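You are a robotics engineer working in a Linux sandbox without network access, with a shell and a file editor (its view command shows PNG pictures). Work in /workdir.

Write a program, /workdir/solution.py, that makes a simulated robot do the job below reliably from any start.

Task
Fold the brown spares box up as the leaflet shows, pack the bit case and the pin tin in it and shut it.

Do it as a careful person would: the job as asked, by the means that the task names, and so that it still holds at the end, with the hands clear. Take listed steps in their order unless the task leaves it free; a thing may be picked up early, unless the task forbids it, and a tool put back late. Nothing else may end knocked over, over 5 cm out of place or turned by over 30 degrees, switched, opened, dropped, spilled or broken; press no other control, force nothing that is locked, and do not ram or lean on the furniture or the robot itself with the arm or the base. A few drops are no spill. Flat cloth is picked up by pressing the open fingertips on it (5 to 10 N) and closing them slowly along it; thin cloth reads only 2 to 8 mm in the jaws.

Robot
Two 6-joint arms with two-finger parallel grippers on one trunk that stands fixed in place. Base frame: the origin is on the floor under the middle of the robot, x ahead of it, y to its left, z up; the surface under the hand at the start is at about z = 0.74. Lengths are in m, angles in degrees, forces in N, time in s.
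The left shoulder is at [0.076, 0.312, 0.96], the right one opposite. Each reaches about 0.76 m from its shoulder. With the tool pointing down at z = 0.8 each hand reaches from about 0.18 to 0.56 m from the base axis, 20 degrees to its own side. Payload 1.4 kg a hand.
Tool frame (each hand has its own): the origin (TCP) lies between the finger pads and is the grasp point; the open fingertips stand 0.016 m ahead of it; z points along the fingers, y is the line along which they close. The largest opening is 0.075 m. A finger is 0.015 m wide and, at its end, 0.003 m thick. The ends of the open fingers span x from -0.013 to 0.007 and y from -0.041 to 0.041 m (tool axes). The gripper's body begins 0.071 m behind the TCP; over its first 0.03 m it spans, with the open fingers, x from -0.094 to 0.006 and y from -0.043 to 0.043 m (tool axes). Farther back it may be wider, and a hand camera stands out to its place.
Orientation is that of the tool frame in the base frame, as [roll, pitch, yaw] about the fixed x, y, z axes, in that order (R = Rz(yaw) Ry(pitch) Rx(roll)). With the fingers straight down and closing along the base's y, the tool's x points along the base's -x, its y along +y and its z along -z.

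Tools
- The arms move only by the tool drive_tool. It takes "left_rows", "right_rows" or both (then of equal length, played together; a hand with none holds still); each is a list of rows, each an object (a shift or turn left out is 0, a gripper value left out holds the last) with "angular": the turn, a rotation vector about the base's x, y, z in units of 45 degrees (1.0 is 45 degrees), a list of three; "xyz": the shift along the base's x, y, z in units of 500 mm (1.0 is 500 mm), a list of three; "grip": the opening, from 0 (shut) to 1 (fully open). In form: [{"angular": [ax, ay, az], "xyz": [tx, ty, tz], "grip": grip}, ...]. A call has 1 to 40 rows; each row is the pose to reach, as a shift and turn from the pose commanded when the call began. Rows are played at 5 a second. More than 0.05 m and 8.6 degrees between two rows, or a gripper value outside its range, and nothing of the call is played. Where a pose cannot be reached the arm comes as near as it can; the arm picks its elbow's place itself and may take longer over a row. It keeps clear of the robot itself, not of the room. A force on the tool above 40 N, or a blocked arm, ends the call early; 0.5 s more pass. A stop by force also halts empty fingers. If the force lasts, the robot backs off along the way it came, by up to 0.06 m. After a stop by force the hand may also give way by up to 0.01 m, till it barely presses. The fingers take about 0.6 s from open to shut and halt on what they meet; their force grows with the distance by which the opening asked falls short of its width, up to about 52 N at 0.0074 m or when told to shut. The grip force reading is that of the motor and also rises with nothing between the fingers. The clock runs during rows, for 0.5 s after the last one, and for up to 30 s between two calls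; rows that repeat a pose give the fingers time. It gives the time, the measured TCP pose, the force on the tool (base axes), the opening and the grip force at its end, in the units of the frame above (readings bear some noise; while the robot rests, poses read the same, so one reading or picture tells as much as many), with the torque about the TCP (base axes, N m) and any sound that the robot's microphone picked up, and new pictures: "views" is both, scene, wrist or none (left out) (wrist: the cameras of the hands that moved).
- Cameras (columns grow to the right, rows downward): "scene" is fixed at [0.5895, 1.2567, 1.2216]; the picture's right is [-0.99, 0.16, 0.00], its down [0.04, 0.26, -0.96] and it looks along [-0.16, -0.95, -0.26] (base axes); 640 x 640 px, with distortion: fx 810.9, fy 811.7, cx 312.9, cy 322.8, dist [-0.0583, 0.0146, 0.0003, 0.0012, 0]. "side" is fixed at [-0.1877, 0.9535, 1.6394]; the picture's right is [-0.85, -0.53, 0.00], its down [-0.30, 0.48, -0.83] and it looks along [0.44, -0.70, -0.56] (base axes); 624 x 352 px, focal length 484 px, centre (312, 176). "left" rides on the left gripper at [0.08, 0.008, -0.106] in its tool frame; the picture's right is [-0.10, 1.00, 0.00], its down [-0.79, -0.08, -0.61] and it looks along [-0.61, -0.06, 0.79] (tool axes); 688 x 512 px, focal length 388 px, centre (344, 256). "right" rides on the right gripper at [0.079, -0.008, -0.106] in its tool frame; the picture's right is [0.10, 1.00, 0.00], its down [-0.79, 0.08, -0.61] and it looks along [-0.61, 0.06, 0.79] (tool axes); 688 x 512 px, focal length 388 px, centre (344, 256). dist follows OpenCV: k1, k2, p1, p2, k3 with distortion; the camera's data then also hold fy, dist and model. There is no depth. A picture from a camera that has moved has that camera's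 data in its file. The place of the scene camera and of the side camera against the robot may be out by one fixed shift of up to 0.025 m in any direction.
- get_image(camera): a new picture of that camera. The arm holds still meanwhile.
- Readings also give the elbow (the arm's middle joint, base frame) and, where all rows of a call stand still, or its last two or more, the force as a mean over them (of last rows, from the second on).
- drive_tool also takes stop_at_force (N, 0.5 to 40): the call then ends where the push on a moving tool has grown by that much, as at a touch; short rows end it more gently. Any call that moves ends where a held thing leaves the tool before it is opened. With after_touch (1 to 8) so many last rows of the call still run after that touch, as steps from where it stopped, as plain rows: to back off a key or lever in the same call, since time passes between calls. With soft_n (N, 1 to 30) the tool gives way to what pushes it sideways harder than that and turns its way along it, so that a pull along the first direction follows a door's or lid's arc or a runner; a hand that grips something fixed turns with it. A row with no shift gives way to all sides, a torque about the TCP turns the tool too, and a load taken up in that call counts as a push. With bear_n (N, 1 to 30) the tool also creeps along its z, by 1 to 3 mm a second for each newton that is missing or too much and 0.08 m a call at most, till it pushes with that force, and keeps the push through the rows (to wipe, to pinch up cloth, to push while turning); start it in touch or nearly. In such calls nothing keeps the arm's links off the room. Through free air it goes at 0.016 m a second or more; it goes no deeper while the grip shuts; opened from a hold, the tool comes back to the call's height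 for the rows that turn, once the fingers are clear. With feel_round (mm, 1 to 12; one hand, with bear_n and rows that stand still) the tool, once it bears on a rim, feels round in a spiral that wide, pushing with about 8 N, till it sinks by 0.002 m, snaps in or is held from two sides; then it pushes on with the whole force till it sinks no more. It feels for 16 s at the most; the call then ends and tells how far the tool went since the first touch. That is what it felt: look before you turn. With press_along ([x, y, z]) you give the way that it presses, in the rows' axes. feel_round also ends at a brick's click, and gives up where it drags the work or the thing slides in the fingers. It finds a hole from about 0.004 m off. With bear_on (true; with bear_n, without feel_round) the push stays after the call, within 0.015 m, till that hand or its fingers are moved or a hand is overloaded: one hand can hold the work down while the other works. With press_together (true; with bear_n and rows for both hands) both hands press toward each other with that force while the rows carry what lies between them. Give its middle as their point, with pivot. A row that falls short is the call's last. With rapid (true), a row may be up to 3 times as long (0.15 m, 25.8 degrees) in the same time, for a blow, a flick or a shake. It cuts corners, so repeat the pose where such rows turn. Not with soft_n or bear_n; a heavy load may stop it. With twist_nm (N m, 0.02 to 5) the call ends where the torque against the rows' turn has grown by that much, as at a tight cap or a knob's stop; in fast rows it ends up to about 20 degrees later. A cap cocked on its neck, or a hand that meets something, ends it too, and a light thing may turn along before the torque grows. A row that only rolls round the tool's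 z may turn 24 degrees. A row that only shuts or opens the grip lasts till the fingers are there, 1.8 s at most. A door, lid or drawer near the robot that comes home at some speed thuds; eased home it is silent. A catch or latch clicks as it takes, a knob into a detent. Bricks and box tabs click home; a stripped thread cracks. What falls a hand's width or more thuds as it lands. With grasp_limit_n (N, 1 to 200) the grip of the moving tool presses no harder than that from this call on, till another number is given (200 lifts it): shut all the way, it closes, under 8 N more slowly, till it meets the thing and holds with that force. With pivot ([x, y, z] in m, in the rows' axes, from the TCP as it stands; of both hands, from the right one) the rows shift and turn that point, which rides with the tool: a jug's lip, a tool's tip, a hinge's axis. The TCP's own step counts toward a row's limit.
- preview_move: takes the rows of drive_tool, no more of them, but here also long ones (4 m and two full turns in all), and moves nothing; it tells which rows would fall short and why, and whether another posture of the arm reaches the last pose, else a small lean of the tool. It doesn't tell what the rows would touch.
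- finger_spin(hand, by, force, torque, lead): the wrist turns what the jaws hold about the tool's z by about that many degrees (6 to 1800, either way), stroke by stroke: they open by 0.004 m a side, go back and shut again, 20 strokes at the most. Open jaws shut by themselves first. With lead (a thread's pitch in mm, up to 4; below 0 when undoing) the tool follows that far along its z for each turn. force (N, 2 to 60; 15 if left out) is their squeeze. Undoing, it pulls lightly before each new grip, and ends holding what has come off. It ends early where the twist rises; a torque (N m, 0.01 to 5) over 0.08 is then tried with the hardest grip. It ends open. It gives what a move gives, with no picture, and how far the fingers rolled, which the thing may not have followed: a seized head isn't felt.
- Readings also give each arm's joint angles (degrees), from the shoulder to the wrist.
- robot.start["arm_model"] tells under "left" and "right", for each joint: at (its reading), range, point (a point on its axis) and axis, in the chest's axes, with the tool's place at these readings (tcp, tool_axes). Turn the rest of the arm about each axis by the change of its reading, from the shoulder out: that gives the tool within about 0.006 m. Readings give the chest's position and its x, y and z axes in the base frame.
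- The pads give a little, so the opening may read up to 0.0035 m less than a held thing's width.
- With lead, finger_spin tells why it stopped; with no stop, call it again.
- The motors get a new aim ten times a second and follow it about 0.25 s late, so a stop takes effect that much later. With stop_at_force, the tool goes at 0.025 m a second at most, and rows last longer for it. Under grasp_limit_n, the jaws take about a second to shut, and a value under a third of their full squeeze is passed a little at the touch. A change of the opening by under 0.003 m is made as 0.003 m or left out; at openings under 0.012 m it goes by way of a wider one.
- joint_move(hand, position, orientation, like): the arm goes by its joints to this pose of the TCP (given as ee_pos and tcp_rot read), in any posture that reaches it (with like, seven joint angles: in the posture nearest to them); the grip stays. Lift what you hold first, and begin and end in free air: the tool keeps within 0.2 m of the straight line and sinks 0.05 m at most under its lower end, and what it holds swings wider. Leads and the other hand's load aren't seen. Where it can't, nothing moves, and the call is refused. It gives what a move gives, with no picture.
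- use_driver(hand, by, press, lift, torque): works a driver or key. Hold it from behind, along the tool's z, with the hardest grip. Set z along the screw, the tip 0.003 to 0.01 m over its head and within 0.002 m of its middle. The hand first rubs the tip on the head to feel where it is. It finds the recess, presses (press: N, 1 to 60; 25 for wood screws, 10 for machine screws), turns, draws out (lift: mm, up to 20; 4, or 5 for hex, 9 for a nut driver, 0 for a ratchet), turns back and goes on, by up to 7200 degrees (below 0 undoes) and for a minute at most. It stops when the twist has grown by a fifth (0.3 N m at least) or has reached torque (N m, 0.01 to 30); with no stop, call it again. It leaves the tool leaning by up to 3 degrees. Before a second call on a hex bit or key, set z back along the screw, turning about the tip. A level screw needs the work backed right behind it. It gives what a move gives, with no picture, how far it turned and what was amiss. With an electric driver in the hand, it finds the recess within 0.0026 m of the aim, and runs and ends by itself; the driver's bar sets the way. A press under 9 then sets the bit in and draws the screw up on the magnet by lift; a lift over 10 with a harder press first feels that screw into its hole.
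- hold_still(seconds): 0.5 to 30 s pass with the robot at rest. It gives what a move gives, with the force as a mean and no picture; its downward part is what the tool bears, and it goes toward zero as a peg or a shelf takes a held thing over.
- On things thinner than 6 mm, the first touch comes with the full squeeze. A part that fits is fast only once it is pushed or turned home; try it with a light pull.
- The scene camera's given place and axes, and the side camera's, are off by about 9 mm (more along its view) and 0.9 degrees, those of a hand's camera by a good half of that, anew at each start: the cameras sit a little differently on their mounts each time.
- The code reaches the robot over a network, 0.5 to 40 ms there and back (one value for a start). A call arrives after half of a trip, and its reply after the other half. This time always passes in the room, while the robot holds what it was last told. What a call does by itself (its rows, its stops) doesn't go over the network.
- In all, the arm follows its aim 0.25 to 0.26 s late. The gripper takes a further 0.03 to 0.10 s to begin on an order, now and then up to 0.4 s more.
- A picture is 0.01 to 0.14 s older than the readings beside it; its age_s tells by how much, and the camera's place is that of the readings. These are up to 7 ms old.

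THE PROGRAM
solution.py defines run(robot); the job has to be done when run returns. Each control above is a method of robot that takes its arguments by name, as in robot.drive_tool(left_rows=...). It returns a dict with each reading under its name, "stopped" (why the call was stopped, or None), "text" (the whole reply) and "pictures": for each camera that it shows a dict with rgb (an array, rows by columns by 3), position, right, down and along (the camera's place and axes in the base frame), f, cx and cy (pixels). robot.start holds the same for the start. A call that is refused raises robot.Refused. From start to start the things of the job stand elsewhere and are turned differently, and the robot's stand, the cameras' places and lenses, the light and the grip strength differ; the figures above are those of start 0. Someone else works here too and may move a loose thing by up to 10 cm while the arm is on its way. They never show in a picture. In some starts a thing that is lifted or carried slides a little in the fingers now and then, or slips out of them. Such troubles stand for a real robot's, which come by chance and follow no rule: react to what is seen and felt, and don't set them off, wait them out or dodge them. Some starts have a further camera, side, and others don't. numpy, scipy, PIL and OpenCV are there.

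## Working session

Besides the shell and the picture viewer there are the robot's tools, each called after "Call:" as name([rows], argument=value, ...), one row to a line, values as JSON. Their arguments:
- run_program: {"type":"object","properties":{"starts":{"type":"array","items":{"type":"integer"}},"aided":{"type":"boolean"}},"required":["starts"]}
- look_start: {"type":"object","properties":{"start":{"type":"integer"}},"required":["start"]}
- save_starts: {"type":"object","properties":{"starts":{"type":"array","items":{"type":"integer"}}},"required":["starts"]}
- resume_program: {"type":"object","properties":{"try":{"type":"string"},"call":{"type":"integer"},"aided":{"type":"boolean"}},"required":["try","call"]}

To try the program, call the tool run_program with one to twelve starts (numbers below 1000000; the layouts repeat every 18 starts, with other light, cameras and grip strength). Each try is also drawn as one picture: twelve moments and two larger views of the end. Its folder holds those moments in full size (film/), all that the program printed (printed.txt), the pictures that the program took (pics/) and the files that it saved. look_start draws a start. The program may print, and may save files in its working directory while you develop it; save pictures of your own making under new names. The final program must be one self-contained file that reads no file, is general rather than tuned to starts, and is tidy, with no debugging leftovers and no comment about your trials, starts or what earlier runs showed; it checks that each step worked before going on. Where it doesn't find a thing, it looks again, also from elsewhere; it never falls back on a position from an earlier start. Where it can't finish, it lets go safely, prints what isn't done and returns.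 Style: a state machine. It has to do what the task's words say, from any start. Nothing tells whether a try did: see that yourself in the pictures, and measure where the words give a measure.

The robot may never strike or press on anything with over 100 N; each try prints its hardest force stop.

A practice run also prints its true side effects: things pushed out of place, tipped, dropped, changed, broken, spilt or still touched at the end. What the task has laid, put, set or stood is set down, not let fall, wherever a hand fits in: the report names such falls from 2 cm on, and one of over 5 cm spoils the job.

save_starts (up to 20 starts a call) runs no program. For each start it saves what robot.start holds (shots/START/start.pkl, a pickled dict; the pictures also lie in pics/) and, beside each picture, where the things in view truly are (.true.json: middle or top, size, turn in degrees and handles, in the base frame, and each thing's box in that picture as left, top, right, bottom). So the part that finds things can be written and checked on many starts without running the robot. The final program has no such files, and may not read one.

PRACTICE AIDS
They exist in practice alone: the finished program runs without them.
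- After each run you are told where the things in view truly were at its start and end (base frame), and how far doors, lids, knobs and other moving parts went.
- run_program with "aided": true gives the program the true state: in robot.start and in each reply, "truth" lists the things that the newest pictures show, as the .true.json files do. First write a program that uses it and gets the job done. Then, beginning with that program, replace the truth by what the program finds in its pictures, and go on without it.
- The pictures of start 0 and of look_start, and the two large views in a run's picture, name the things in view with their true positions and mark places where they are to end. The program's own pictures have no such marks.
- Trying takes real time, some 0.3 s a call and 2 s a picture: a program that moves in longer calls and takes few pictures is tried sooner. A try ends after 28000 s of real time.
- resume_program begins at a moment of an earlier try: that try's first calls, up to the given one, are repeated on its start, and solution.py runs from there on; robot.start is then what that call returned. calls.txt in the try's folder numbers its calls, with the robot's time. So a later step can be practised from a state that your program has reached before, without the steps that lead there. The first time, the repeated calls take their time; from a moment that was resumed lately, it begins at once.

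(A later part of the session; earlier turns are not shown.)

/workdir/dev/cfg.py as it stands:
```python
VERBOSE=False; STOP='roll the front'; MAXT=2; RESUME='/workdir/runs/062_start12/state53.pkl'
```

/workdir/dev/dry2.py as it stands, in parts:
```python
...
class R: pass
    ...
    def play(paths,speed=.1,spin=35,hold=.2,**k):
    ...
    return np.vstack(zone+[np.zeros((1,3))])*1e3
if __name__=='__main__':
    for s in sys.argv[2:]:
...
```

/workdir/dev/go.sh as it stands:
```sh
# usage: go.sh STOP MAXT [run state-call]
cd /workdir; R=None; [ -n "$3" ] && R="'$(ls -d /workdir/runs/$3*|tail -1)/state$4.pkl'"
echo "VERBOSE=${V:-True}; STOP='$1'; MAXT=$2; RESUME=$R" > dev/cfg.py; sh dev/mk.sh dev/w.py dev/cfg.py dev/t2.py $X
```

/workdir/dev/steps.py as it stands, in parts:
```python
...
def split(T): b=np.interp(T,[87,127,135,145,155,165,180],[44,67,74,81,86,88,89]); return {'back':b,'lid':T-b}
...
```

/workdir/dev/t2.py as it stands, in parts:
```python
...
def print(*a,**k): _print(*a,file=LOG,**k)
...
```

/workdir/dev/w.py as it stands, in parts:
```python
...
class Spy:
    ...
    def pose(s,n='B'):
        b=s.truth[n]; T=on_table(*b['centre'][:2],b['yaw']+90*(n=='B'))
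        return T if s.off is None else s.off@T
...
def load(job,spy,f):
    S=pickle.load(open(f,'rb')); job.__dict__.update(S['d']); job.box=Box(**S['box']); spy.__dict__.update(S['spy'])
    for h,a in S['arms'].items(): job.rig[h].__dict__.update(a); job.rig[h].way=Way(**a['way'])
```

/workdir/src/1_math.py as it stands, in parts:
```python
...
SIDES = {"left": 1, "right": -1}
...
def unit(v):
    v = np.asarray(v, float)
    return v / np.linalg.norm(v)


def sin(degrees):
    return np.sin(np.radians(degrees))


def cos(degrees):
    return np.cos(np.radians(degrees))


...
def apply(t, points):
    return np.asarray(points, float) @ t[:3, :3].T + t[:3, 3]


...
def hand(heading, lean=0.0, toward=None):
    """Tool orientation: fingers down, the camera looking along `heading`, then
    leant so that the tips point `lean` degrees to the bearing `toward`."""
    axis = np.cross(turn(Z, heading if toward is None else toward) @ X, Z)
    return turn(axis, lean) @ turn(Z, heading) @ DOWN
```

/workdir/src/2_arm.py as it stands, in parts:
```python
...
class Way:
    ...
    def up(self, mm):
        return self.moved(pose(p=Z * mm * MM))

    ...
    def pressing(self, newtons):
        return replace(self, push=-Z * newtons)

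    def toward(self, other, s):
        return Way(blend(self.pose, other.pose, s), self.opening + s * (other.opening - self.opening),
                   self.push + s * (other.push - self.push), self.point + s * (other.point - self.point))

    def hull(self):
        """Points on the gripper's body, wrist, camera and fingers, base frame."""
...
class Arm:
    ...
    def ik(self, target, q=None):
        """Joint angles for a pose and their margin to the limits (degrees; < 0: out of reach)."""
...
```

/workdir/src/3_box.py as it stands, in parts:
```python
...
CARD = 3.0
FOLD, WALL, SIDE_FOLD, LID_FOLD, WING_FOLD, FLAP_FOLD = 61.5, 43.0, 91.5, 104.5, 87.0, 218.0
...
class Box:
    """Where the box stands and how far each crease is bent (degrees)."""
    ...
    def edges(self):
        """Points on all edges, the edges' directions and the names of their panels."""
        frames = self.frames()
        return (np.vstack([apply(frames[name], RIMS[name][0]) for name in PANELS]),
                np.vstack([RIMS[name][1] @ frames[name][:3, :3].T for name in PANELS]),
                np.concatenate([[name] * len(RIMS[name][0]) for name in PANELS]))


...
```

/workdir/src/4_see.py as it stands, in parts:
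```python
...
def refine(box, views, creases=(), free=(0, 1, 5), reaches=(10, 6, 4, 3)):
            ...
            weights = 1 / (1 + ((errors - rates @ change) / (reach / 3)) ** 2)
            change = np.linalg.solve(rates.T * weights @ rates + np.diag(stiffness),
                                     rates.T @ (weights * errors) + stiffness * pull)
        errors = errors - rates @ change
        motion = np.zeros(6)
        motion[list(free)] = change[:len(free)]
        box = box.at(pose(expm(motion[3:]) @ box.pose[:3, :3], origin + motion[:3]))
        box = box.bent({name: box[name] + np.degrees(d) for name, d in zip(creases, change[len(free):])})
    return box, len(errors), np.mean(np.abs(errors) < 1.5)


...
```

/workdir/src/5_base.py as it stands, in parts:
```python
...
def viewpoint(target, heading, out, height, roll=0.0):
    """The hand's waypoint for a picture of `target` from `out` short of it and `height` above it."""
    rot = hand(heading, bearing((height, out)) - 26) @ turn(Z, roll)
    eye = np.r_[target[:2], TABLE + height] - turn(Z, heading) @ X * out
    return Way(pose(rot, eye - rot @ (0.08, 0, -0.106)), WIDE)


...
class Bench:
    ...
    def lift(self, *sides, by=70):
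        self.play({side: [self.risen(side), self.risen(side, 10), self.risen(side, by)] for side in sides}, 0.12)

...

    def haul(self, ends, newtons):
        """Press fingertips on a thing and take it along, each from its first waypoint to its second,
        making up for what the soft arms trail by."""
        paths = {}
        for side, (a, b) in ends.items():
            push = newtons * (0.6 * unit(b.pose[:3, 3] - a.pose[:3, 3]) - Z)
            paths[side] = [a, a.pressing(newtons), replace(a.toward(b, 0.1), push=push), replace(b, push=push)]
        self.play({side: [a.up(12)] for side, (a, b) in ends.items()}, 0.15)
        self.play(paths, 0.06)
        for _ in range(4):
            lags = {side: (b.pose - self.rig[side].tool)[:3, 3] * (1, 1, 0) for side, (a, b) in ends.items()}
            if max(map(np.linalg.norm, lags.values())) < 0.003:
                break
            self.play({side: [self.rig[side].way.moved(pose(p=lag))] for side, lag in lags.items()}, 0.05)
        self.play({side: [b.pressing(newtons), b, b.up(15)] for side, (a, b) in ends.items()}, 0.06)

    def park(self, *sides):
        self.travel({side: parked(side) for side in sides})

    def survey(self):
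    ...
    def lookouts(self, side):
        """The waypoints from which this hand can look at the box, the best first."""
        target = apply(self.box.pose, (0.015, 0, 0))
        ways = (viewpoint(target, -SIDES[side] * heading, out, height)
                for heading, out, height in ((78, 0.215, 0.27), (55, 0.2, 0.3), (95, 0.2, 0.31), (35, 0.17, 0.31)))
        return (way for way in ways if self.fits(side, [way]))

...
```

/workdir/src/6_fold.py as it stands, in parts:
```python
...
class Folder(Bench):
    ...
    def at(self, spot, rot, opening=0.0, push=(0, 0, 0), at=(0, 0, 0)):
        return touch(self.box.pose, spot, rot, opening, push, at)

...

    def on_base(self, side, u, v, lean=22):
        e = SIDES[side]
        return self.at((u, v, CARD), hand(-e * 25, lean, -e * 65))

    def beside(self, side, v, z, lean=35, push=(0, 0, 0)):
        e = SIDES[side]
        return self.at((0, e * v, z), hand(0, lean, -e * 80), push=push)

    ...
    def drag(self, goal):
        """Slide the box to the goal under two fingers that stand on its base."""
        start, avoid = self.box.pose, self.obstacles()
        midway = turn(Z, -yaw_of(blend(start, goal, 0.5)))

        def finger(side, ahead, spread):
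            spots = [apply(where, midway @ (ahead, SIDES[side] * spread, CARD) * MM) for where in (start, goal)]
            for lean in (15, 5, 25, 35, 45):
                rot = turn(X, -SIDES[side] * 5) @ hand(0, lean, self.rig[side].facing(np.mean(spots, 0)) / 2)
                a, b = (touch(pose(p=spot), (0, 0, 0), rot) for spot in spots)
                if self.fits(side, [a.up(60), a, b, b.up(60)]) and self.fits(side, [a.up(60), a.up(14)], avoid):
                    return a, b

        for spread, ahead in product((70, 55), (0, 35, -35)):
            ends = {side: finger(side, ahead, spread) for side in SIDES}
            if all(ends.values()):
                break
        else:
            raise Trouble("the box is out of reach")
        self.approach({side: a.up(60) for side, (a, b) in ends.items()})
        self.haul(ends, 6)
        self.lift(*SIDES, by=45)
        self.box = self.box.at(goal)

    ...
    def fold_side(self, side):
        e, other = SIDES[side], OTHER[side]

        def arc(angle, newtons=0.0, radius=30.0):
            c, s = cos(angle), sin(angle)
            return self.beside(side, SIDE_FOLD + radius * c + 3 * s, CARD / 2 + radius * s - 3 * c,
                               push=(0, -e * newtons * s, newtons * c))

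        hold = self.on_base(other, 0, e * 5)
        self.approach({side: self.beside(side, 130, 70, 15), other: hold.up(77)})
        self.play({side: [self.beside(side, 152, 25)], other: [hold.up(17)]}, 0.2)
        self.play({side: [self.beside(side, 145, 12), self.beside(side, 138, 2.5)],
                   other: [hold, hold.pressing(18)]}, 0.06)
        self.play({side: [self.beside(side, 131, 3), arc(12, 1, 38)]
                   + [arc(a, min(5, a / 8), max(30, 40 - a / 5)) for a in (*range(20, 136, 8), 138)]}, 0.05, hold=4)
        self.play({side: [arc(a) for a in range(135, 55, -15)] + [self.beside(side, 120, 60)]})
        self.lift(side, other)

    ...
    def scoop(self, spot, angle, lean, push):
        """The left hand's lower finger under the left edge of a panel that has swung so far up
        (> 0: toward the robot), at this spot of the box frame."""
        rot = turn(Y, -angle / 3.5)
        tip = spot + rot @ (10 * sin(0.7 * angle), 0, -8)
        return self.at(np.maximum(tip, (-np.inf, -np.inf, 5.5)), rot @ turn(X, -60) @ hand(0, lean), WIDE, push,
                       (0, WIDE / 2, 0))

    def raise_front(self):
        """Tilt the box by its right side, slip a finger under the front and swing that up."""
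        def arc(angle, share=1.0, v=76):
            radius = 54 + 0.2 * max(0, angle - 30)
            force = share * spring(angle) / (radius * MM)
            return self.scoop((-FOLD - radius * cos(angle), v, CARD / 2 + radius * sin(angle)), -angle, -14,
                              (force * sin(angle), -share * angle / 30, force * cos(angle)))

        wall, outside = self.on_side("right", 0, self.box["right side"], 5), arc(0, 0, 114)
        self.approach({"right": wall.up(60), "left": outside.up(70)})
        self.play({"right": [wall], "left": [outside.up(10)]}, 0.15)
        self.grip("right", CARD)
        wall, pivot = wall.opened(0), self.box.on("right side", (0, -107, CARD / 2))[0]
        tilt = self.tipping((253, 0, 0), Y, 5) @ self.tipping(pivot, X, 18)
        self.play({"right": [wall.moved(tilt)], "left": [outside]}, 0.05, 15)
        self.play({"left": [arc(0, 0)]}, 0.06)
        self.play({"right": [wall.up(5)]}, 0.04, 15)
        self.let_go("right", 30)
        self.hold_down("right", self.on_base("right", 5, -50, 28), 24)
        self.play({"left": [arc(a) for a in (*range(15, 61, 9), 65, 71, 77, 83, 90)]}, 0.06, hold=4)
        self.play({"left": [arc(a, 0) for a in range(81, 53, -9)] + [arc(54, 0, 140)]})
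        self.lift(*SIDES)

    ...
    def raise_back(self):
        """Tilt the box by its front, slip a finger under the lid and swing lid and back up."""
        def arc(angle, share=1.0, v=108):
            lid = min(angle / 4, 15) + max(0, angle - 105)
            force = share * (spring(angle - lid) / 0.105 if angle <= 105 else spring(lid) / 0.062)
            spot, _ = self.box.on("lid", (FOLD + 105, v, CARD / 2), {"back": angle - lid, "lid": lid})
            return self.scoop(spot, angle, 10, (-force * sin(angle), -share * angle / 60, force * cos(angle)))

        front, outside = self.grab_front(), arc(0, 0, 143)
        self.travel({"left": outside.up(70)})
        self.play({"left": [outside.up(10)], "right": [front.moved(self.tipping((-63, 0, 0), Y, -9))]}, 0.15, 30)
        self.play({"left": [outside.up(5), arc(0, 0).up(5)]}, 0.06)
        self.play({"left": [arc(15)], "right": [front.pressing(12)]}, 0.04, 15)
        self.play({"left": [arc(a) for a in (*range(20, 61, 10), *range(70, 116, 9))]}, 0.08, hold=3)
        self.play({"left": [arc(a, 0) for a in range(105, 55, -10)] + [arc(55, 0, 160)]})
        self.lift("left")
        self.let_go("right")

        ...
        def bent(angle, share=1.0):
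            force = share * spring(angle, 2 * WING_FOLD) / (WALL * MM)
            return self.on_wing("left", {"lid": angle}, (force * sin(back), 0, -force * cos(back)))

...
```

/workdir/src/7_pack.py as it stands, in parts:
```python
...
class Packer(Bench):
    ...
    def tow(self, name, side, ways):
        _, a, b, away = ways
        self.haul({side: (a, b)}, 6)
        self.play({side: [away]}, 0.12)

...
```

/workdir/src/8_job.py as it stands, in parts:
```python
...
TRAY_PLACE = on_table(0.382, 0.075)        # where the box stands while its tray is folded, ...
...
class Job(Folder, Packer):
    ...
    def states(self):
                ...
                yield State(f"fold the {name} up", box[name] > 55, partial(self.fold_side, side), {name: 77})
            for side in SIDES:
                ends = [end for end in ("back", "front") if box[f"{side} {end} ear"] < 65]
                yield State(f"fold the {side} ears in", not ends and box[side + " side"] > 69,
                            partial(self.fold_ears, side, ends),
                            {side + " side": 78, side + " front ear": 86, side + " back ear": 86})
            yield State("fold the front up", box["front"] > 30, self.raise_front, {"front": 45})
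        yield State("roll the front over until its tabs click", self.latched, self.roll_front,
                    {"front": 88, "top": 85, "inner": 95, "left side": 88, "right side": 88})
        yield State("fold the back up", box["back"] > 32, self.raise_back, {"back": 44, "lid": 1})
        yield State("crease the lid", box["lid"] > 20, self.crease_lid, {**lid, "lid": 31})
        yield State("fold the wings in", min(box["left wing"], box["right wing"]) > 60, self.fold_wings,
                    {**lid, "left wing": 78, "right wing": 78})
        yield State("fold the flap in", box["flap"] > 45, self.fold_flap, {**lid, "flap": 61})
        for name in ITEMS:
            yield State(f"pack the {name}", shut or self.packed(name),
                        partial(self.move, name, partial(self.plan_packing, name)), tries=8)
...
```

View /tmp/v.png

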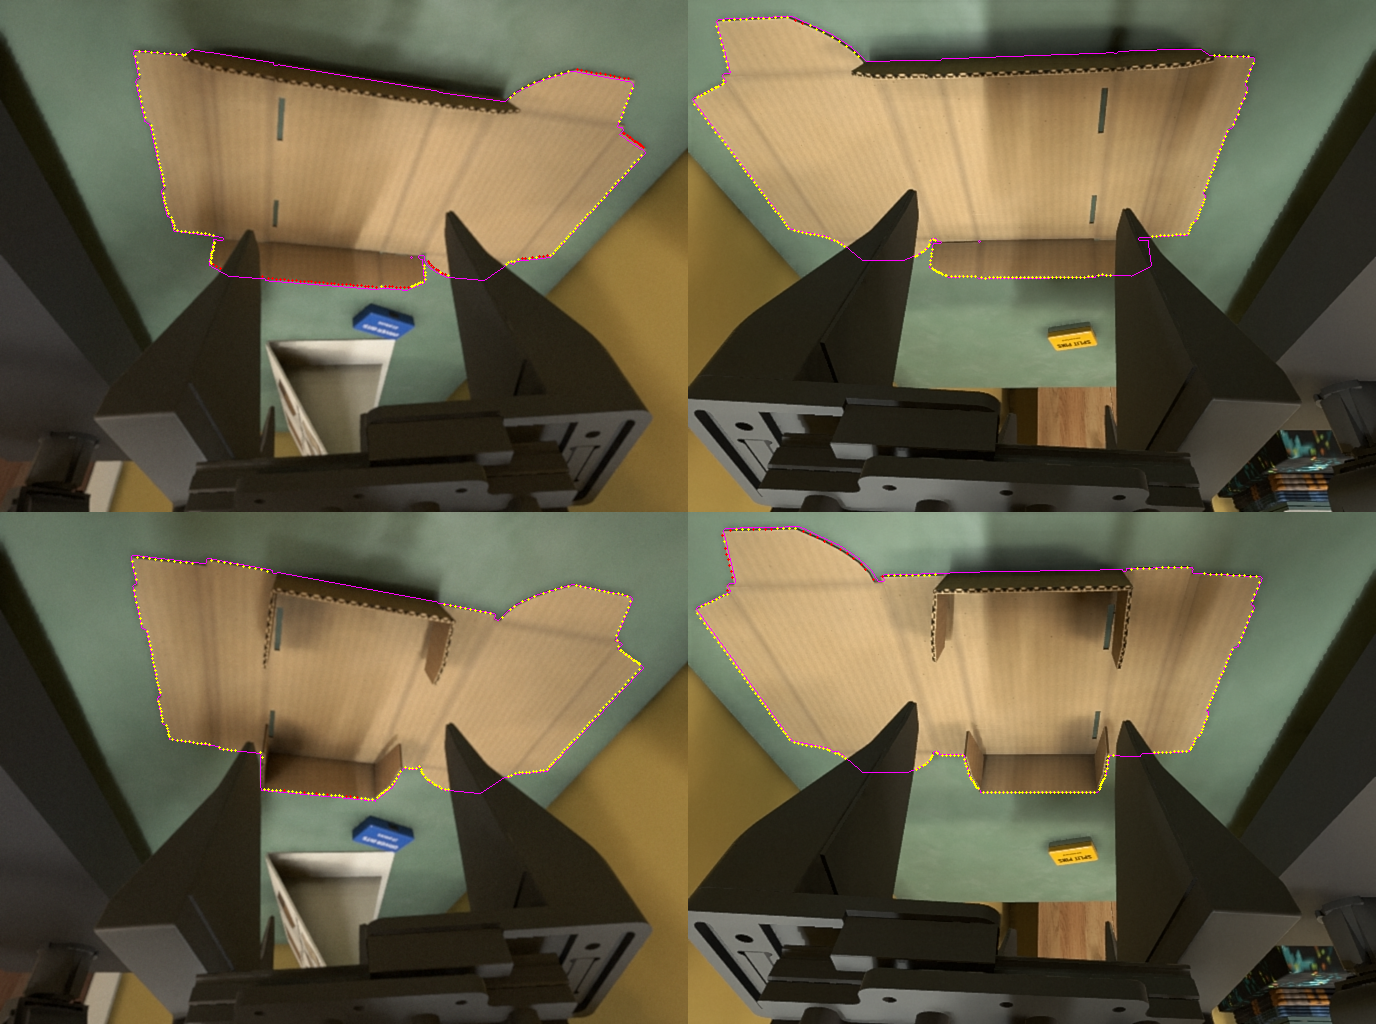

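```bash
cd /workdir; python3 - <<'EOF'
s=open('src/5_base.py').read()
a=s.index('    def haul(self'); b=s.index('    def park(self')
s=s[:a]+'''    def haul(self, ends, newtons):
        """Press fingertips on a thing and take it along, each from its first waypoint to its second.
        The fingers creep ahead of the thing a little, and the soft arms trail."""
        paths = {}
        for side, (a, b) in ends.items():
            push = newtons * (0.55 * unit(b.pose[:3, 3] - a.pose[:3, 3]) - Z)
            paths[side] = [a, a.pressing(newtons)] + [replace(a.toward(b, s), push=push) for s in (0.1, 1.04)]
        self.play({side: [a.up(12)] for side, (a, b) in ends.items()}, 0.15)
        self.play(paths, 0.06)
        for _ in range(3):
            lags = {side: (path[-1].pose - self.rig[side].tool)[:3, 3] * (1, 1, 0) for side, path in paths.items()}
            if max(map(np.linalg.norm, lags.values())) < 0.003:
                break
            self.play({side: [replace(self.rig[side].way, push=self.rig[side].way.push + np.clip(250 * lag, -2, 2))]
                       for side, lag in lags.items()})
        self.play({side: [path[-1].pressing(newtons), path[-1].pressing(0), path[-1].pressing(0).up(15)]
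                   for side, path in paths.items()}, 0.06)

'''+s[b:]
s=s.replace('''        target = apply(self.box.pose, (0.015, 0, 0))
        ways = (viewpoint(target, -SIDES[side] * heading, out, height)
                for heading, out, height in ((78, 0.215, 0.27), (55, 0.2, 0.3), (95, 0.2, 0.31), (35, 0.17, 0.31)))
''','''        e, target = SIDES[side], apply(self.box.pose, (0.015, 0, 0))
        ways = (viewpoint(target + Y * e * aside, -e * heading, out, height) for heading, out, height, aside in
                ((78, 0.215, 0.27, 0), (55, 0.2, 0.3, 0.04), (95, 0.2, 0.31, 0.03), (30, 0.15, 0.31, 0.07)))
''')
open('src/5_base.py','w').write(s)
s=open('src/4_see.py').read()
s=s.replace('np.abs(errors) < 1.5','np.abs(errors) < 2.5')
open('src/4_see.py','w').write(s)
s=open('src/6_fold.py').read()
s=s.replace('self.haul(ends, 6)','self.haul(ends, 11)')
s=s.replace('self.on_base("right", 5, -50, 28), 24)','self.at((-15, -12, CARD), hand(60, 25, 80)), 24)')
s=s.replace('''    def on_base(self, side, u, v, lean=22):
        e = SIDES[side]
        return self.at((u, v, CARD), hand(-e * 25, lean, -e * 65))''','''    def on_base(self, side, v):
        e = SIDES[side]
        return self.at((0, v, CARD), hand(-e * 25, 22, -e * 65))''').replace('self.on_base(other, 0, ','self.on_base(other, ')
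s=s.replace('''[arc(54, 0, 140)]})
        self.lift(*SIDES)''','''[arc(54, 0, 140), self.beside("left", 170, 110)]})
        self.lift("right")''')
s=s.replace('''[arc(55, 0, 160)]})
        self.lift("left")''','''[arc(55, 0, 160), self.beside("left", 180, 140)]})''')
open('src/6_fold.py','w').write(s)
s=open('src/7_pack.py').read()
s=s.replace('self.haul({side: (a, b)}, 6)','self.haul({side: (a, b)}, 8)')
open('src/7_pack.py','w').write(s)
EOF
python3 dev/dry2.py v 12 | sed -n '9,16p'; V=False sh dev/go.sh 'pack the' 1 064 160
```

```text
12 !! fold the front up  deck=8#2 gap=6#13 lm=6#12 z=26#12 vias 0 t271 cpu0.3
12 !! roll the front over unti  air=29#6 deck=-6#7 gap=26#18 vias 0 t311 cpu0.3
12  put the box in place   vias 0 t323 cpu0.1
12  fold the back up  deck=27#8 vias 0 t354 cpu0.2
12 !! crease the lid  air=22#14 deck=-5#4 vias 0 t382 cpu0.2
12  fold the wings in  air=11#1 easel=15#1 lm=9#1 rm=8#1 vias 2 t429 cpu0.4
12  fold the flap in  air=21#5 lm=3#8 vias 0 t460 cpu0.2
12 !! pack the bit case carry right [ 350. -110.] -147 deck=17#3 easel=10#3 vias 0 t476 cpu0.3
```

```bash
cd /workdir; cat > /tmp/a.py <<'EOF'
exec(open('/workdir/dev/dry2.py').read().split("if __name__")[0])
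r=R(); r.start=pickle.load(open('/workdir/shots/12/start.pkl','rb')); J=Job(r); J.box=Box(TRAY_PLACE).bent({'left side':78,'right side':78,**{f'{h} {e} ear':88 for h in SIDES for e in('front','back')}})
def arc(angle, v=76):
    radius = 54 + 0.2 * max(0, angle - 30)
    return J.scoop((-FOLD - radius * cos(angle), v, CARD / 2 + radius * sin(angle)), -angle, -14,(0,0,0))
L=[arc(a) for a in (0,30,60,90)]+[arc(54,140),J.beside('left',170,110)]
for spot,rot in (((5,-50),(25,28,65)),((-15,-12),(60,25,80)),((-15,-25),(60,32,85)),((-15,-25),(45,32,85)),((-10,-25),(45,36,75))):
    w=J.at((*spot,3),hand(*rot)); p=w.hull(); T=cKDTree(p)
    print(spot,rot,'m%.0f'%J.rig['right'].ik(w.pose)[1],[round(T.query(l.hull())[0].min()*1e3) for l in L],'box',[round(T.query(J.box.bent({'front':a}).edges()[0])[0].min()*1e3) for a in (0,60,95)],'hover',round(cKDTree(w.up(77).hull()).query(L[0].hull())[0].min()*1e3))
print([round(J.rig['left'].ik(l.pose)[1]) for l in L])
EOF
python3 /tmp/a.py
```

```text
(5, -50) (25, 28, 65) m72 [113, 106, 99, 86, 158, 192] box [4, 4, 4] hover 124
(-15, -12) (60, 25, 80) m68 [45, 31, 19, 7, 79, 125] box [24, 24, 2] hover 72
(-15, -25) (60, 32, 85) m67 [67, 57, 46, 31, 107, 154] box [18, 18, 2] hover 90
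(-15, -25) (45, 32, 85) m66 [85, 75, 62, 46, 122, 159] box [15, 15, 4] hover 94
(-10, -25) (45, 36, 75) m68 [88, 77, 64, 49, 126, 167] box [13, 13, 3] hover 97
[29, 29, 24, 6, 14, 42]
```

```bash
cd /workdir; ls; wc -l src/*; cat dev/go.sh; cat dev/mk.sh; cat dev/cfg.py; cat dev/t2.py; cat dev/w.py
```

```text
dev
pics
runs
shots
solution.py
src
start0
  126 src/1_math.py
  229 src/2_arm.py
  118 src/3_box.py
  196 src/4_see.py
  239 src/5_base.py
  388 src/6_fold.py
  161 src/7_pack.py
  119 src/8_job.py
 1576 total
# usage: go.sh STOP MAXT [run state-call]
cd /workdir; R=None; [ -n "$3" ] && R="'$(ls -d /workdir/runs/$3*|tail -1)/state$4.pkl'"
echo "VERBOSE=${V:-True}; STOP='$1'; MAXT=$2; RESUME=$R" > dev/cfg.py; sh dev/mk.sh dev/w.py dev/cfg.py dev/t2.py $X
cd /workdir; cat src/[1-9]_*.py "$@" > solution.py
VERBOSE=False; STOP='pack the'; MAXT=1; RESUME='/workdir/runs/064_start12/state160.pkl'
_print=print; LOG=open('log.txt','w',buffering=1)
def print(*a,**k): _print(*a,file=LOG,**k)
class Stop(Exception): pass
_refine=refine
def refine(*a,**k):
    r=_refine(*a,**k)
    if 'free' not in k: print('   refine',r[1],round(r[2],2))
    return r
_ls=least_squares
def least_squares(*a,**k):
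    r=_ls(*a,**k); n=len(r.fun)-27; print('cal rms',r.fun[:n].std().round(2),n//6,np.degrees(r.x[9:15]),np.degrees(r.x[21:])); return r
def run(robot):
    spy=Spy(robot)
    if RESUME: spy.start=pickle.load(open('/workdir/shots/1/start.pkl','rb'))
    job=Job(spy); spy_on(job,spy); t0=time.time()
    if RESUME: load(job,spy,RESUME)
    def states():
        if job.calibrated and spy.off is None and 'B' in spy.truth: spy.off=job.box.pose@inv(spy.pose()); print('off',(job.box.pose-inv(spy.off)@job.box.pose)[:2,3]*1000,round(yaw_of(spy.off),1))
        if job.calibrated: save(job,spy)
        for st in Job.states(job):
            if not st.done and spy.__dict__.get('shown')!=spy.n:
                spy.shown=spy.n
                print(f'== #{spy.n} t={spy.t:.0f} real={time.time()-t0:.0f}',*[f'{short(n)} {w[:2,3]*1000}'+(f' err{(inv(spy.pose(n))@w)[:2,3]*1000} {(yaw_of(inv(spy.pose(n))@w)+90)%180-90:.0f}' if n in spy.truth else '') for n,w in job.items.items()])
                if STOP and re.search(STOP,st.name): raise Stop()
            yield st
    job.states=states
    def attempt(action,*a):
        ok=Job.attempt(job,action,*a); spy.troubles=getattr(spy,'troubles',0)+(not ok) if 'troubles' in spy.__dict__ else int(not ok)
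        if spy.troubles>=MAXT: raise Stop()
        return ok
    job.attempt=attempt
    try: job.run()
    except Stop: pass
    _print('calls',spy.n,'real',round(time.time()-t0),'troubles',spy.__dict__.get('troubles'),open('log.txt').read().split('\n')[-2][:200])

# ======== dev wrapper
import pickle, os, time
np.set_printoptions(linewidth=200,suppress=True,precision=1)
class Spy:
    NAMES={'front':'front wall','top':'wall top','inner':'inner wall','back':'back wall','flap':'lid flap','left wing':'left lid wing','right wing':'right lid wing'}
    def __init__(s,robot): s.r=robot; s.n=0; s.truth={}; s.start=robot.start; s.Refused=robot.Refused; s.t=0; s.off=None; s.seen={}; s.tr(robot.start)
    def tr(s,o):
        s.t=o.get('t',s.t)
        for t in o.get('truth') or []: s.truth[t['name'].replace('brown spares box','B')]=t
    def __getattr__(s,k):
        f=getattr(s.r,k)
        def g(**a):
            o=f(**a); s.n+=1; s.tr(o); s.last=o
            if k=='drive_tool':
                extra=[l for l in o['text'].split('\n') if not l.startswith(('t:','left_','right_','chest','head p','left joints allow','right joints allow','stops so far','stopped in'))]
                if extra or o['stopped']: print(f'  #{s.n} >>',o['stopped'],extra)
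            return o
        return g
    def ang(s,n): return s.truth.get('B '+s.NAMES.get(n,n),{}).get('now',0)
    def pose(s,n='B'):
        b=s.truth[n]; T=on_table(*b['centre'][:2],b['yaw']+90*(n=='B'))
        return T if s.off is None else s.off@T
    def changes(s):
        o=' '.join(''.join(w[0] for w in k[2:].split())+'=%.0f'%t['now'] for k,t in sorted(s.truth.items()) if 'now' in t and abs(t['now']-s.seen.get(k,0))>=1.5)
        s.seen.update({k:t['now'] for k,t in s.truth.items() if 'now' in t and abs(t['now']-s.seen.get(k,0))>=1.5}); return o
    def boxerr(s,B):
        if 'B' not in s.truth: return ''
        d=inv(B)@s.pose(); return 'box[%.0f %.0f %.0f]'%(*(d[:2,3]*1000),yaw_of(d))+(' t%s'%s.truth['B']['tilt'] if s.truth['B']['tilt'] else '')
def short(n): return ''.join(w[0] for w in n.split()) if ' ' in n else n
def spy_on(job,spy):
    rig=job.rig; play0=Rig.play; keep=[]
    def play(paths,*a,**k):
        try: return play0(rig,paths,*a,**k)
        finally:
            if job.box is not None and job.calibrated:
                o=[]
                for h in paths:
                    A=rig[h]; T=inv(job.box.pose)@A.tool
                    if T[2,3]<.17 and (VERBOSE or A.way.push.any()): o.append(f"{h[0]} {apply(T,A.way.point)*1000} F{np.round(job.box.pose[:3,:3].T@spy.last[h+'_force']).astype(int)} w{A.opening:.1f}")
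                c=spy.changes()
                if o or c: print(f'  #{spy.n}',*o,c,spy.boxerr(job.box.pose))
    job.play=rig.play=play
    def view(side):
        v=Rig.view(rig,side); p=spy.last['pictures'][side]
        pickle.dump(dict(pic={k:p[k] for k in('rgb','f','cx','cy')},eye=v.eye,q=v.q,side=side,truth=spy.truth,off=spy.off,box=job.box and (job.box.pose,job.box.angles)),open(f'view{spy.n:03d}.pkl','wb')); return v
    rig.view=view
    def look(expected=None,*a,**k):
        r=type(job).look(job,expected,*a,**k); b=job.box
        print(f'  #{spy.n} t={spy.t:.0f} saw {b.pose[:2,3]*1000} {yaw_of(b.pose):.1f}',spy.boxerr(b.pose),' '.join(f'{short(n)}={b[n]:.0f}/{spy.ang(n):.0f}' for n in expected or ()),spy.changes()); return r
    job.look=look
def save(job,spy):
    d={k:v for k,v in job.__dict__.items() if k not in('rig','play','look','box','states','attempt')}
    arms={h:{**a.__dict__,'way':a.way.__dict__} for h,a in job.rig.arms.items()}
    pickle.dump(dict(d=d,arms=arms,box=job.box and job.box.__dict__,spy={k:getattr(spy,k) for k in('n','truth','off','seen')}),open(f'state{spy.n}.pkl','wb'))
def load(job,spy,f):
    S=pickle.load(open(f,'rb')); job.__dict__.update(S['d']); job.box=Box(**S['box']); spy.__dict__.update(S['spy'])
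    for h,a in S['arms'].items(): job.rig[h].__dict__.update(a); job.rig[h].way=Way(**a['way'])
```

```bash
cd /workdir; cat src/1_math.py src/2_arm.py src/3_box.py
```

```text
"""Fold the spares box, pack the bit case and the pin tin in it and shut it.

The hand cameras are calibrated on the flat blank and then follow a hinged model
of the box. The job is a state machine: every state has a test on what was last
seen and felt, and the first state whose test fails is the one to run.
"""
import re
from collections import Counter
from contextlib import suppress
from dataclasses import dataclass, field, replace
from functools import partial
from itertools import islice, product
from typing import Callable

import cv2
import numpy as np
from scipy.ndimage import map_coordinates
from scipy.optimize import least_squares
from scipy.spatial import cKDTree
from scipy.spatial.transform import Rotation

MM = 1e-3
TABLE = 0.74
SIDES = {"left": 1, "right": -1}
OTHER = {"left": "right", "right": "left"}
X, Y, Z = np.eye(3)
DOWN = np.diag([-1.0, 1.0, -1.0])


class Trouble(Exception):
    """A step did not go as planned."""


# ---------------------------------------------------------------- geometry

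def unit(v):
    v = np.asarray(v, float)
    return v / np.linalg.norm(v)


def sin(degrees):
    return np.sin(np.radians(degrees))


def cos(degrees):
    return np.cos(np.radians(degrees))


def bearing(v):
    return np.degrees(np.arctan2(v[1], v[0]))


def wrap(degrees):
    return (degrees + 180) % 360 - 180


def expm(v):
    """Rotation matrix of a rotation vector."""
    return cv2.Rodrigues(np.array(v, float))[0]


def logm(r):
    return Rotation.from_matrix(r).as_rotvec()


def turn(axis, degrees):
    return expm(unit(axis) * np.radians(degrees))


def squared(m):
    u, _, v = np.linalg.svd(m)
    return u @ v


def pose(r=None, p=(0, 0, 0)):
    t = np.eye(4)
    if r is not None:
        t[:3, :3] = r
    t[:3, 3] = p
    return t


def inv(t):
    return pose(t[:3, :3].T, -t[:3, :3].T @ t[:3, 3])


def apply(t, points):
    return np.asarray(points, float) @ t[:3, :3].T + t[:3, 3]


def twist(x):
    return pose(expm(x[3:6]), x[:3])


def about(point, axis, degrees):
    """The motion that turns space about a line."""
    r = turn(axis, degrees)
    return pose(r, point - r @ point)


def blend(a, b, s):
    r = expm(s * logm(b[:3, :3] @ a[:3, :3].T)) @ a[:3, :3]
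    return pose(r, a[:3, 3] + s * (b[:3, 3] - a[:3, 3]))


def gap(a, b):
    """Distance (m) and angle (degrees) between two poses."""
    return (np.linalg.norm(a[:3, 3] - b[:3, 3]),
            np.degrees(np.linalg.norm(logm(a[:3, :3] @ b[:3, :3].T))))


def on_table(x, y, yaw=0.0):
    return pose(turn(Z, yaw), (x, y, TABLE))


def yaw_of(t):
    return bearing(t[:2, 0])


def hand(heading, lean=0.0, toward=None):
    """Tool orientation: fingers down, the camera looking along `heading`, then
    leant so that the tips point `lean` degrees to the bearing `toward`."""
    axis = np.cross(turn(Z, heading if toward is None else toward) @ X, Z)
    return turn(axis, lean) @ turn(Z, heading) @ DOWN


# ---------------------------------------------------------------- arms

JOINTS = [0, 1, 3, 4, 5, 6]
JOINT_STIFFNESS = np.array([80.0, 80.0, 80.0, 10.0, 10.0, 10.0])  # N m / rad
JOINT_PLAY = 0.004                     # rad by which friction makes a joint trail
WIDE = 75.0                            # the largest opening, mm
FULL_GRIP = 200                        # lifts the limit on the grip's force
TIP = np.array([-0.002, 0.0, 0.016])   # between the fingertips, tool frame
PLATFORM = (0.19, 0.855)               # the robot's deck lies behind this x and below this z


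@dataclass(frozen=True)
class Way:
    """A waypoint: the true tool pose, the opening (mm), and the force (base axes)
    that the tool is to exert at `point` (tool frame)."""
    pose: np.ndarray
    opening: float = 0.0
    push: np.ndarray = field(default_factory=lambda: np.zeros(3))
    point: np.ndarray = field(default_factory=TIP.copy)

    def moved(self, motion):
        return replace(self, pose=motion @ self.pose)

    def up(self, mm):
        return self.moved(pose(p=Z * mm * MM))

    def back(self, mm):
        return replace(self, pose=self.pose @ pose(p=-Z * mm * MM))

    def opened(self, mm):
        return replace(self, opening=mm)

    def pressing(self, newtons):
        return replace(self, push=-Z * newtons)

    def toward(self, other, s):
        return Way(blend(self.pose, other.pose, s), self.opening + s * (other.opening - self.opening),
                   self.push + s * (other.push - self.push), self.point + s * (other.point - self.point))

    def hull(self):
        """Points on the gripper's body, wrist, camera and fingers, base frame."""
        points = list(product(np.linspace(-94, 6, 7), np.linspace(-43, 43, 6), (-71, -101)))
        points += [(32 * cos(a), 32 * sin(a), z) for a in range(0, 360, 45) for z in (-120, -150, -180, -210)]
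        points += product((65, 95), (-15, 15), (-121, -91))
        for back in np.linspace(0, 87, 8):
            thick = 3 + min(0.38 * back, 25)
            points += [(x, e * (self.opening / 2 + y), 16 - back) for e in (1, -1) for y in (0, thick)
                       for x in np.linspace(-8 - min(0.7 * back, 45), 5, 3)]
        return apply(self.pose, np.array(points) * MM)


def touch(frame, spot, rot, opening=0.0, push=(0, 0, 0), at=(0, 0, 0)):
    """The waypoint that brings the point `at` (mm from between the fingertips, tool axes)
    to `spot` (mm). Spot, orientation and push are given in `frame`."""
    point = TIP + np.array(at) * MM
    return Way(frame @ pose(rot, np.array(spot) * MM - rot @ point), opening, frame[:3, :3] @ push, point)


def camera_pose(picture):
    axes = np.array([picture["right"], picture["down"], picture["along"]]).T
    return pose(squared(axes), picture["position"])


class Arm:
    """One arm: its kinematics, its calibration and what it was last told.
    `read` poses are those of the motors, `true` poses are calibrated."""

    def __init__(self, start, side):
        self.side, self.sign = side, SIDES[side]
        model, chest = start["arm_model"][side], np.array(start["chest position"])
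        self.q0 = np.radians(np.array(model["at"])[JOINTS])
        self.limits = np.radians(np.array(model["range"])[JOINTS])
        self.points = np.array(model["point"])[JOINTS] + chest
        self.axes = np.array([unit(a) for a in np.array(model["axis"])[JOINTS]])
        self.tool0 = pose(squared(np.array(model["tool_axes"]).T), model["tcp"] + chest)
        self.offsets, self.mount_error = np.zeros(6), np.zeros(6)
        self.take(start)
        self.mount = inv(self.read) @ camera_pose(start["pictures"][side])
        self.settle()

    def take(self, reply):
        key = self.side + "_"
        rot = Rotation.from_euler("xyz", reply[key + "tcp_rot"], degrees=True)
        self.read = pose(rot.as_matrix(), reply[key + "ee_pos"])
        self.joints = list(reply[key + "joint angles"])
        self.q = np.radians(np.array(self.joints)[JOINTS])
        self.opening = reply[key + "grip_width"] / MM

    def settle(self):
        """Take the measured pose as the commanded one."""
        self.command, self.way = self.read, Way(self.tool, self.opening)
        self.aim, self.lead = self.ik(self.way.pose, self.q)[0], np.zeros(6)

    def chain(self, q):
        """Tool pose, joint axes and joint points for joint angles q."""
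        r, p, axes, points = np.eye(3), np.zeros(3), [], []
        for axis, point, angle in zip(self.axes, self.points, q - self.q0):
            axes.append(r @ axis)
            points.append(r @ point + p)
            step = expm(axis * angle)
            p = p + r @ (point - step @ point)
            r = r @ step
        return pose(r, p) @ self.tool0, np.array(axes), np.array(points)

    def fk(self, q):
        return self.chain(q)[0]

    def ik(self, target, q=None):
        """Joint angles for a pose and their margin to the limits (degrees; < 0: out of reach)."""
        if q is None:
            q = [-self.sign * np.radians(self.facing(target[:3, 3])), 0.6, 1.0, 1.0, 1.57, 0.0]
        q, weight = np.array(q, float), np.array([1, 1, 1, 0.2, 0.2, 0.2])
        for _ in range(25):
            t, axes, points = self.chain(q)
            error = np.r_[target[:3, 3] - t[:3, 3], logm(target[:3, :3] @ t[:3, :3].T)]
            if np.abs(error).max() < 2e-5:
                q[5] = np.radians(wrap(np.degrees(q[5])))
                read = q - self.offsets
                return q, np.degrees(min((read - self.limits[:, 0]).min(), (self.limits[:, 1] - read).min()))
            jac = np.vstack([np.cross(axes, t[:3, 3] - points).T, axes.T]) * weight[:, None]
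            step = np.linalg.solve(jac.T @ jac + 1e-6 * np.eye(6), jac.T @ (error * weight))
            q += step * min(1, 0.5 / np.abs(step).max())
        return q, -90.0

    def facing(self, point):
        """The bearing of a point from the arm's foot."""
        return bearing(point[:2] - self.points[0, :2])

    def read_joints(self, read):
        return self.ik(read, self.q)[0]

    @property
    def tool(self):
        return self.fk(self.read_joints(self.read) + self.offsets)

    def eye(self, q):
        """The true camera pose at the joint readings q."""
        return self.fk(q + self.offsets) @ self.mount @ twist(self.mount_error)

    def commands(self, ways):
        """The poses to command along these waypoints: the soft joints are led by
        their play and wound up by the torque that the push takes."""
        poses, aim, lead = [], self.aim, self.lead
        for way in ways:
            q, margin = self.ik(way.pose, aim)
            if margin < -3:
                raise Trouble(f"the {self.side} hand cannot reach")
            lead, aim = np.clip(lead + 2 * (q - aim), -JOINT_PLAY, JOINT_PLAY), q
            t, axes, points = self.chain(q)
            torque = (np.cross(apply(t, way.point) - points, way.push) * axes).sum(1)
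            poses.append((self.fk(q + lead - self.offsets + torque / JOINT_STIFFNESS), way, aim, lead))
        return poses

    def row(self, command, opening):
        return {"xyz": list((command[:3, 3] - self.command[:3, 3]) / 0.5),
                "angular": list(np.degrees(logm(command[:3, :3] @ self.command[:3, :3].T)) / 45),
                "grip": float(np.clip(opening / WIDE, 0, 1))}


class Rig:
    """Both arms, moved along waypoints."""

    def __init__(self, robot):
        self.robot = robot
        self.arms = {side: Arm(robot.start, side) for side in SIDES}

    def __getitem__(self, side):
        return self.arms[side]

    def rows(self, paths, speed, spin):
        """Waypoints at 5 a second; hands pass their n-th waypoints together."""
        now, rows = {side: self[side].way for side in paths}, {side: [] for side in paths}
        for i in range(max(map(len, paths.values()))):
            then, seconds = {side: path[min(i, len(path) - 1)] for side, path in paths.items()}, 0.2
            for a, b in zip(now.values(), then.values()):
                distance, angle = gap(a.pose, b.pose)
                seconds = max(seconds, distance / speed, angle / spin, abs(a.opening - b.opening) / 125,
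                              np.linalg.norm(a.push - b.push) / 12.5)
            count = int(np.ceil(seconds * 5 - 1e-6))
            for side in paths:
                rows[side] += [now[side].toward(then[side], (j + 1) / count) for j in range(count)]
            now = then
        return rows

    def play(self, paths, speed=0.1, spin=35, hold=0.2, carrying=False, **options):
        """Move along the paths (side -> waypoints) and rest for `hold` seconds. Gives the replies' text."""
        todo, text = self.rows(paths, speed, spin), ""
        todo = {side: self[side].commands(ways + ways[-1:] * round(hold * 5)) for side, ways in todo.items()}
        while count := min(40, *map(len, todo.values())):
            rows = {side + "_rows": [self[side].row(step[0], step[1].opening) for step in steps[:count]]
                    for side, steps in todo.items()}
            reply = self.call(self.robot.drive_tool, **rows, **options)
            text += reply["text"]
            lost = not carrying and re.search(r"row (\d+).*held thing left", reply["stopped"] or "")
            if not lost and (reply["stopped"] or "out of reach" in reply["text"]):
                raise Trouble(reply["stopped"] or "out of reach")
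            # Card also leaves the jaws by design, so the move goes on and its caller reads the opening.
            count = min(count, int(lost.group(1))) if lost else count
            for side, steps in todo.items():
                arm = self[side]
                arm.command, arm.way, arm.aim, arm.lead = steps[count - 1]
                if lost:
                    arm.command = arm.read
                del steps[:count]
        return text

    def call(self, control, **arguments):
        try:
            reply = control(**arguments)
        except self.robot.Refused as refusal:
            raise Trouble(f"refused: {refusal}")
        for arm in self.arms.values():
            arm.take(reply)
        return reply

    def relax(self):
        """Command both hands to where they are, so that neither pushes and both commands are known."""
        for side, arm in self.arms.items():
            read, angles = arm.read, Rotation.from_matrix(arm.read[:3, :3]).as_euler("xyz", degrees=True)
            self.call(self.robot.joint_move, hand=side, position=list(read[:3, 3]), orientation=list(angles),
                      like=arm.joints)
            arm.settle()
            arm.command = read

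    def view(self, side):
        arm, picture = self[side], self.robot.get_image(camera=side)["pictures"][side]
        return View(picture, arm, arm.read_joints(camera_pose(picture) @ inv(arm.mount)))


# ---------------------------------------------------------------- the box
# Box frame: u toward the lid, v to the left, z up from the table; mm on the flat blank.

CARD = 3.0
FOLD, WALL, SIDE_FOLD, LID_FOLD, WING_FOLD, FLAP_FOLD = 61.5, 43.0, 91.5, 104.5, 87.0, 218.0
EAR_FOLD, INNER_FOLD = 58.2, -111.3


def mirrored(half):
    return half + [(u, -v) for u, v in half[::-1]]


def blank():
    """Panel name -> (parent, point on the crease, axis of the crease, outline); parents come first."""
    panels = {
        "base": (None, None, None, mirrored([(-FOLD, SIDE_FOLD), (FOLD, SIDE_FOLD)])),
        "front": ("base", (-FOLD, 0), Y, mirrored([(-104.6, 93.2), (-FOLD, 93.2)])),
        "top": ("front", (-104.6, 0), Y, mirrored([(INNER_FOLD, 89.0), (-104.6, 89.4)])),
        "inner": ("top", (INNER_FOLD, 0), Y, mirrored([(-152.4, 86.3), (INNER_FOLD, 89.0)])),
        "back": ("base", (FOLD, 0), -Y, mirrored([(FOLD, 91.8), (LID_FOLD, 91.8)])),
        "lid": ("back", (LID_FOLD, 0), -Y, mirrored([(LID_FOLD, 87.3), (FLAP_FOLD, 87.6)])),
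        "flap": ("lid", (FLAP_FOLD, 0), -Y, mirrored([(FLAP_FOLD, 82.5), (253.1, 70.6)])),
    }
    for side, e in SIDES.items():
        for name, parent, (u0, v0), axis, outline in (
                (" tab", "inner", (-152.4, 0), Y, [(-152.4, 33), (-155.4, 35), (-155.4, 66), (-152.4, 68)]),
                (" side", "base", (0, SIDE_FOLD), e * X,
                 [(-EAR_FOLD, SIDE_FOLD), (-EAR_FOLD, 135), (EAR_FOLD, 135), (EAR_FOLD, SIDE_FOLD)]),
                (" front ear", side + " side", (-EAR_FOLD, 0), Y,
                 [(-EAR_FOLD, 95.1), (-114, 95.1), (-114, 123), (-93.8, 133.1), (-EAR_FOLD, 133.1)]),
                (" back ear", side + " side", (EAR_FOLD, 0), -Y,
                 [(EAR_FOLD, 133), (89, 133), (108.9, 122.9), (108.9, 95), (EAR_FOLD, 95)]),
                (" wing", "lid", (0, WING_FOLD), e * X, [(110.6, 87), (112.6, 94.4), (118, 102.2), (129.4, 111.6),
                                                         (149.2, 122.3), (197.8, 122.3), (211.3, 87)])):
            panels[side + name] = (parent, (u0, e * v0), axis, [(u, e * v) for u, v in outline])
    return panels


def both_faces(points):
    return np.array([(u, v, z) for z in (0, CARD) for u, v in points]) * MM


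def rim(outline, spacing=4.0):
    """Points along a panel's edges, on both its faces, and the edges' directions."""
    points, directions = [], []
    for a, b in zip(np.array(outline), np.roll(outline, -1, 0)):
        length = np.linalg.norm(b - a)
        for s in np.linspace(3, length - 3, int(length / spacing)) if length > 7 else ():
            points.append(a + (b - a) * s / length)
            directions.append(np.r_[(b - a) / length, 0])
    return both_faces(points), np.array(directions * 2)


PANELS = blank()
CORNERS = {name: both_faces(panel[3]) for name, panel in PANELS.items()}
RIMS = {name: rim(panel[3]) for name, panel in PANELS.items()}


def lineage(name):
    """The creases between the base and a panel."""
    return [] if name == "base" else lineage(PANELS[name][0]) + [name]


def crease(name, angle):
    _, point, axis, _ = PANELS[name]
    return about(np.r_[point, CARD / 2] * MM, axis, angle)


@dataclass(frozen=True)
class Box:
    """Where the box stands and how far each crease is bent (degrees)."""
    pose: np.ndarray
    angles: dict = field(default_factory=lambda: dict.fromkeys(PANELS, 0.0))

    def __getitem__(self, name):
        return self.angles[name]

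    def at(self, where):
        return replace(self, pose=where)

    def bent(self, angles):
        return replace(self, angles={**self.angles, **angles})

    def local(self, name, angles=None):
        """The motion that takes a panel from the flat blank to its place, in the box frame."""
        angles, motion = {**self.angles, **(angles or {})}, np.eye(4)
        for link in lineage(name):
            motion = motion @ crease(link, angles[link])
        return motion

    def on(self, name, point, angles=None):
        """Where a point of the blank (mm) lies in the box frame, and its panel's inward normal."""
        motion = self.local(name, angles)
        return apply(motion, np.array(point) * MM) / MM, motion[:3, 2]

    def frames(self):
        frames = {"base": self.pose}
        for name, (parent, *_) in PANELS.items():
            if parent:
                frames[name] = frames[parent] @ crease(name, self[name]) if self[name] else frames[parent]
        return frames

    def solids(self):
        return [apply(frame, CORNERS[name]) for name, frame in self.frames().items()]

    def edges(self):
        """Points on all edges, the edges' directions and the names of their panels."""
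        frames = self.frames()
        return (np.vstack([apply(frames[name], RIMS[name][0]) for name in PANELS]),
                np.vstack([RIMS[name][1] @ frames[name][:3, :3].T for name in PANELS]),
                np.concatenate([[name] * len(RIMS[name][0]) for name in PANELS]))


def spring(angle, length=186.0):
    """The torque (N m) that bends a fresh crease of this length (mm) so far."""
    return 0.0046 * length / 186 * (min(angle, 15) + 0.35 * max(0, angle - 15))
```

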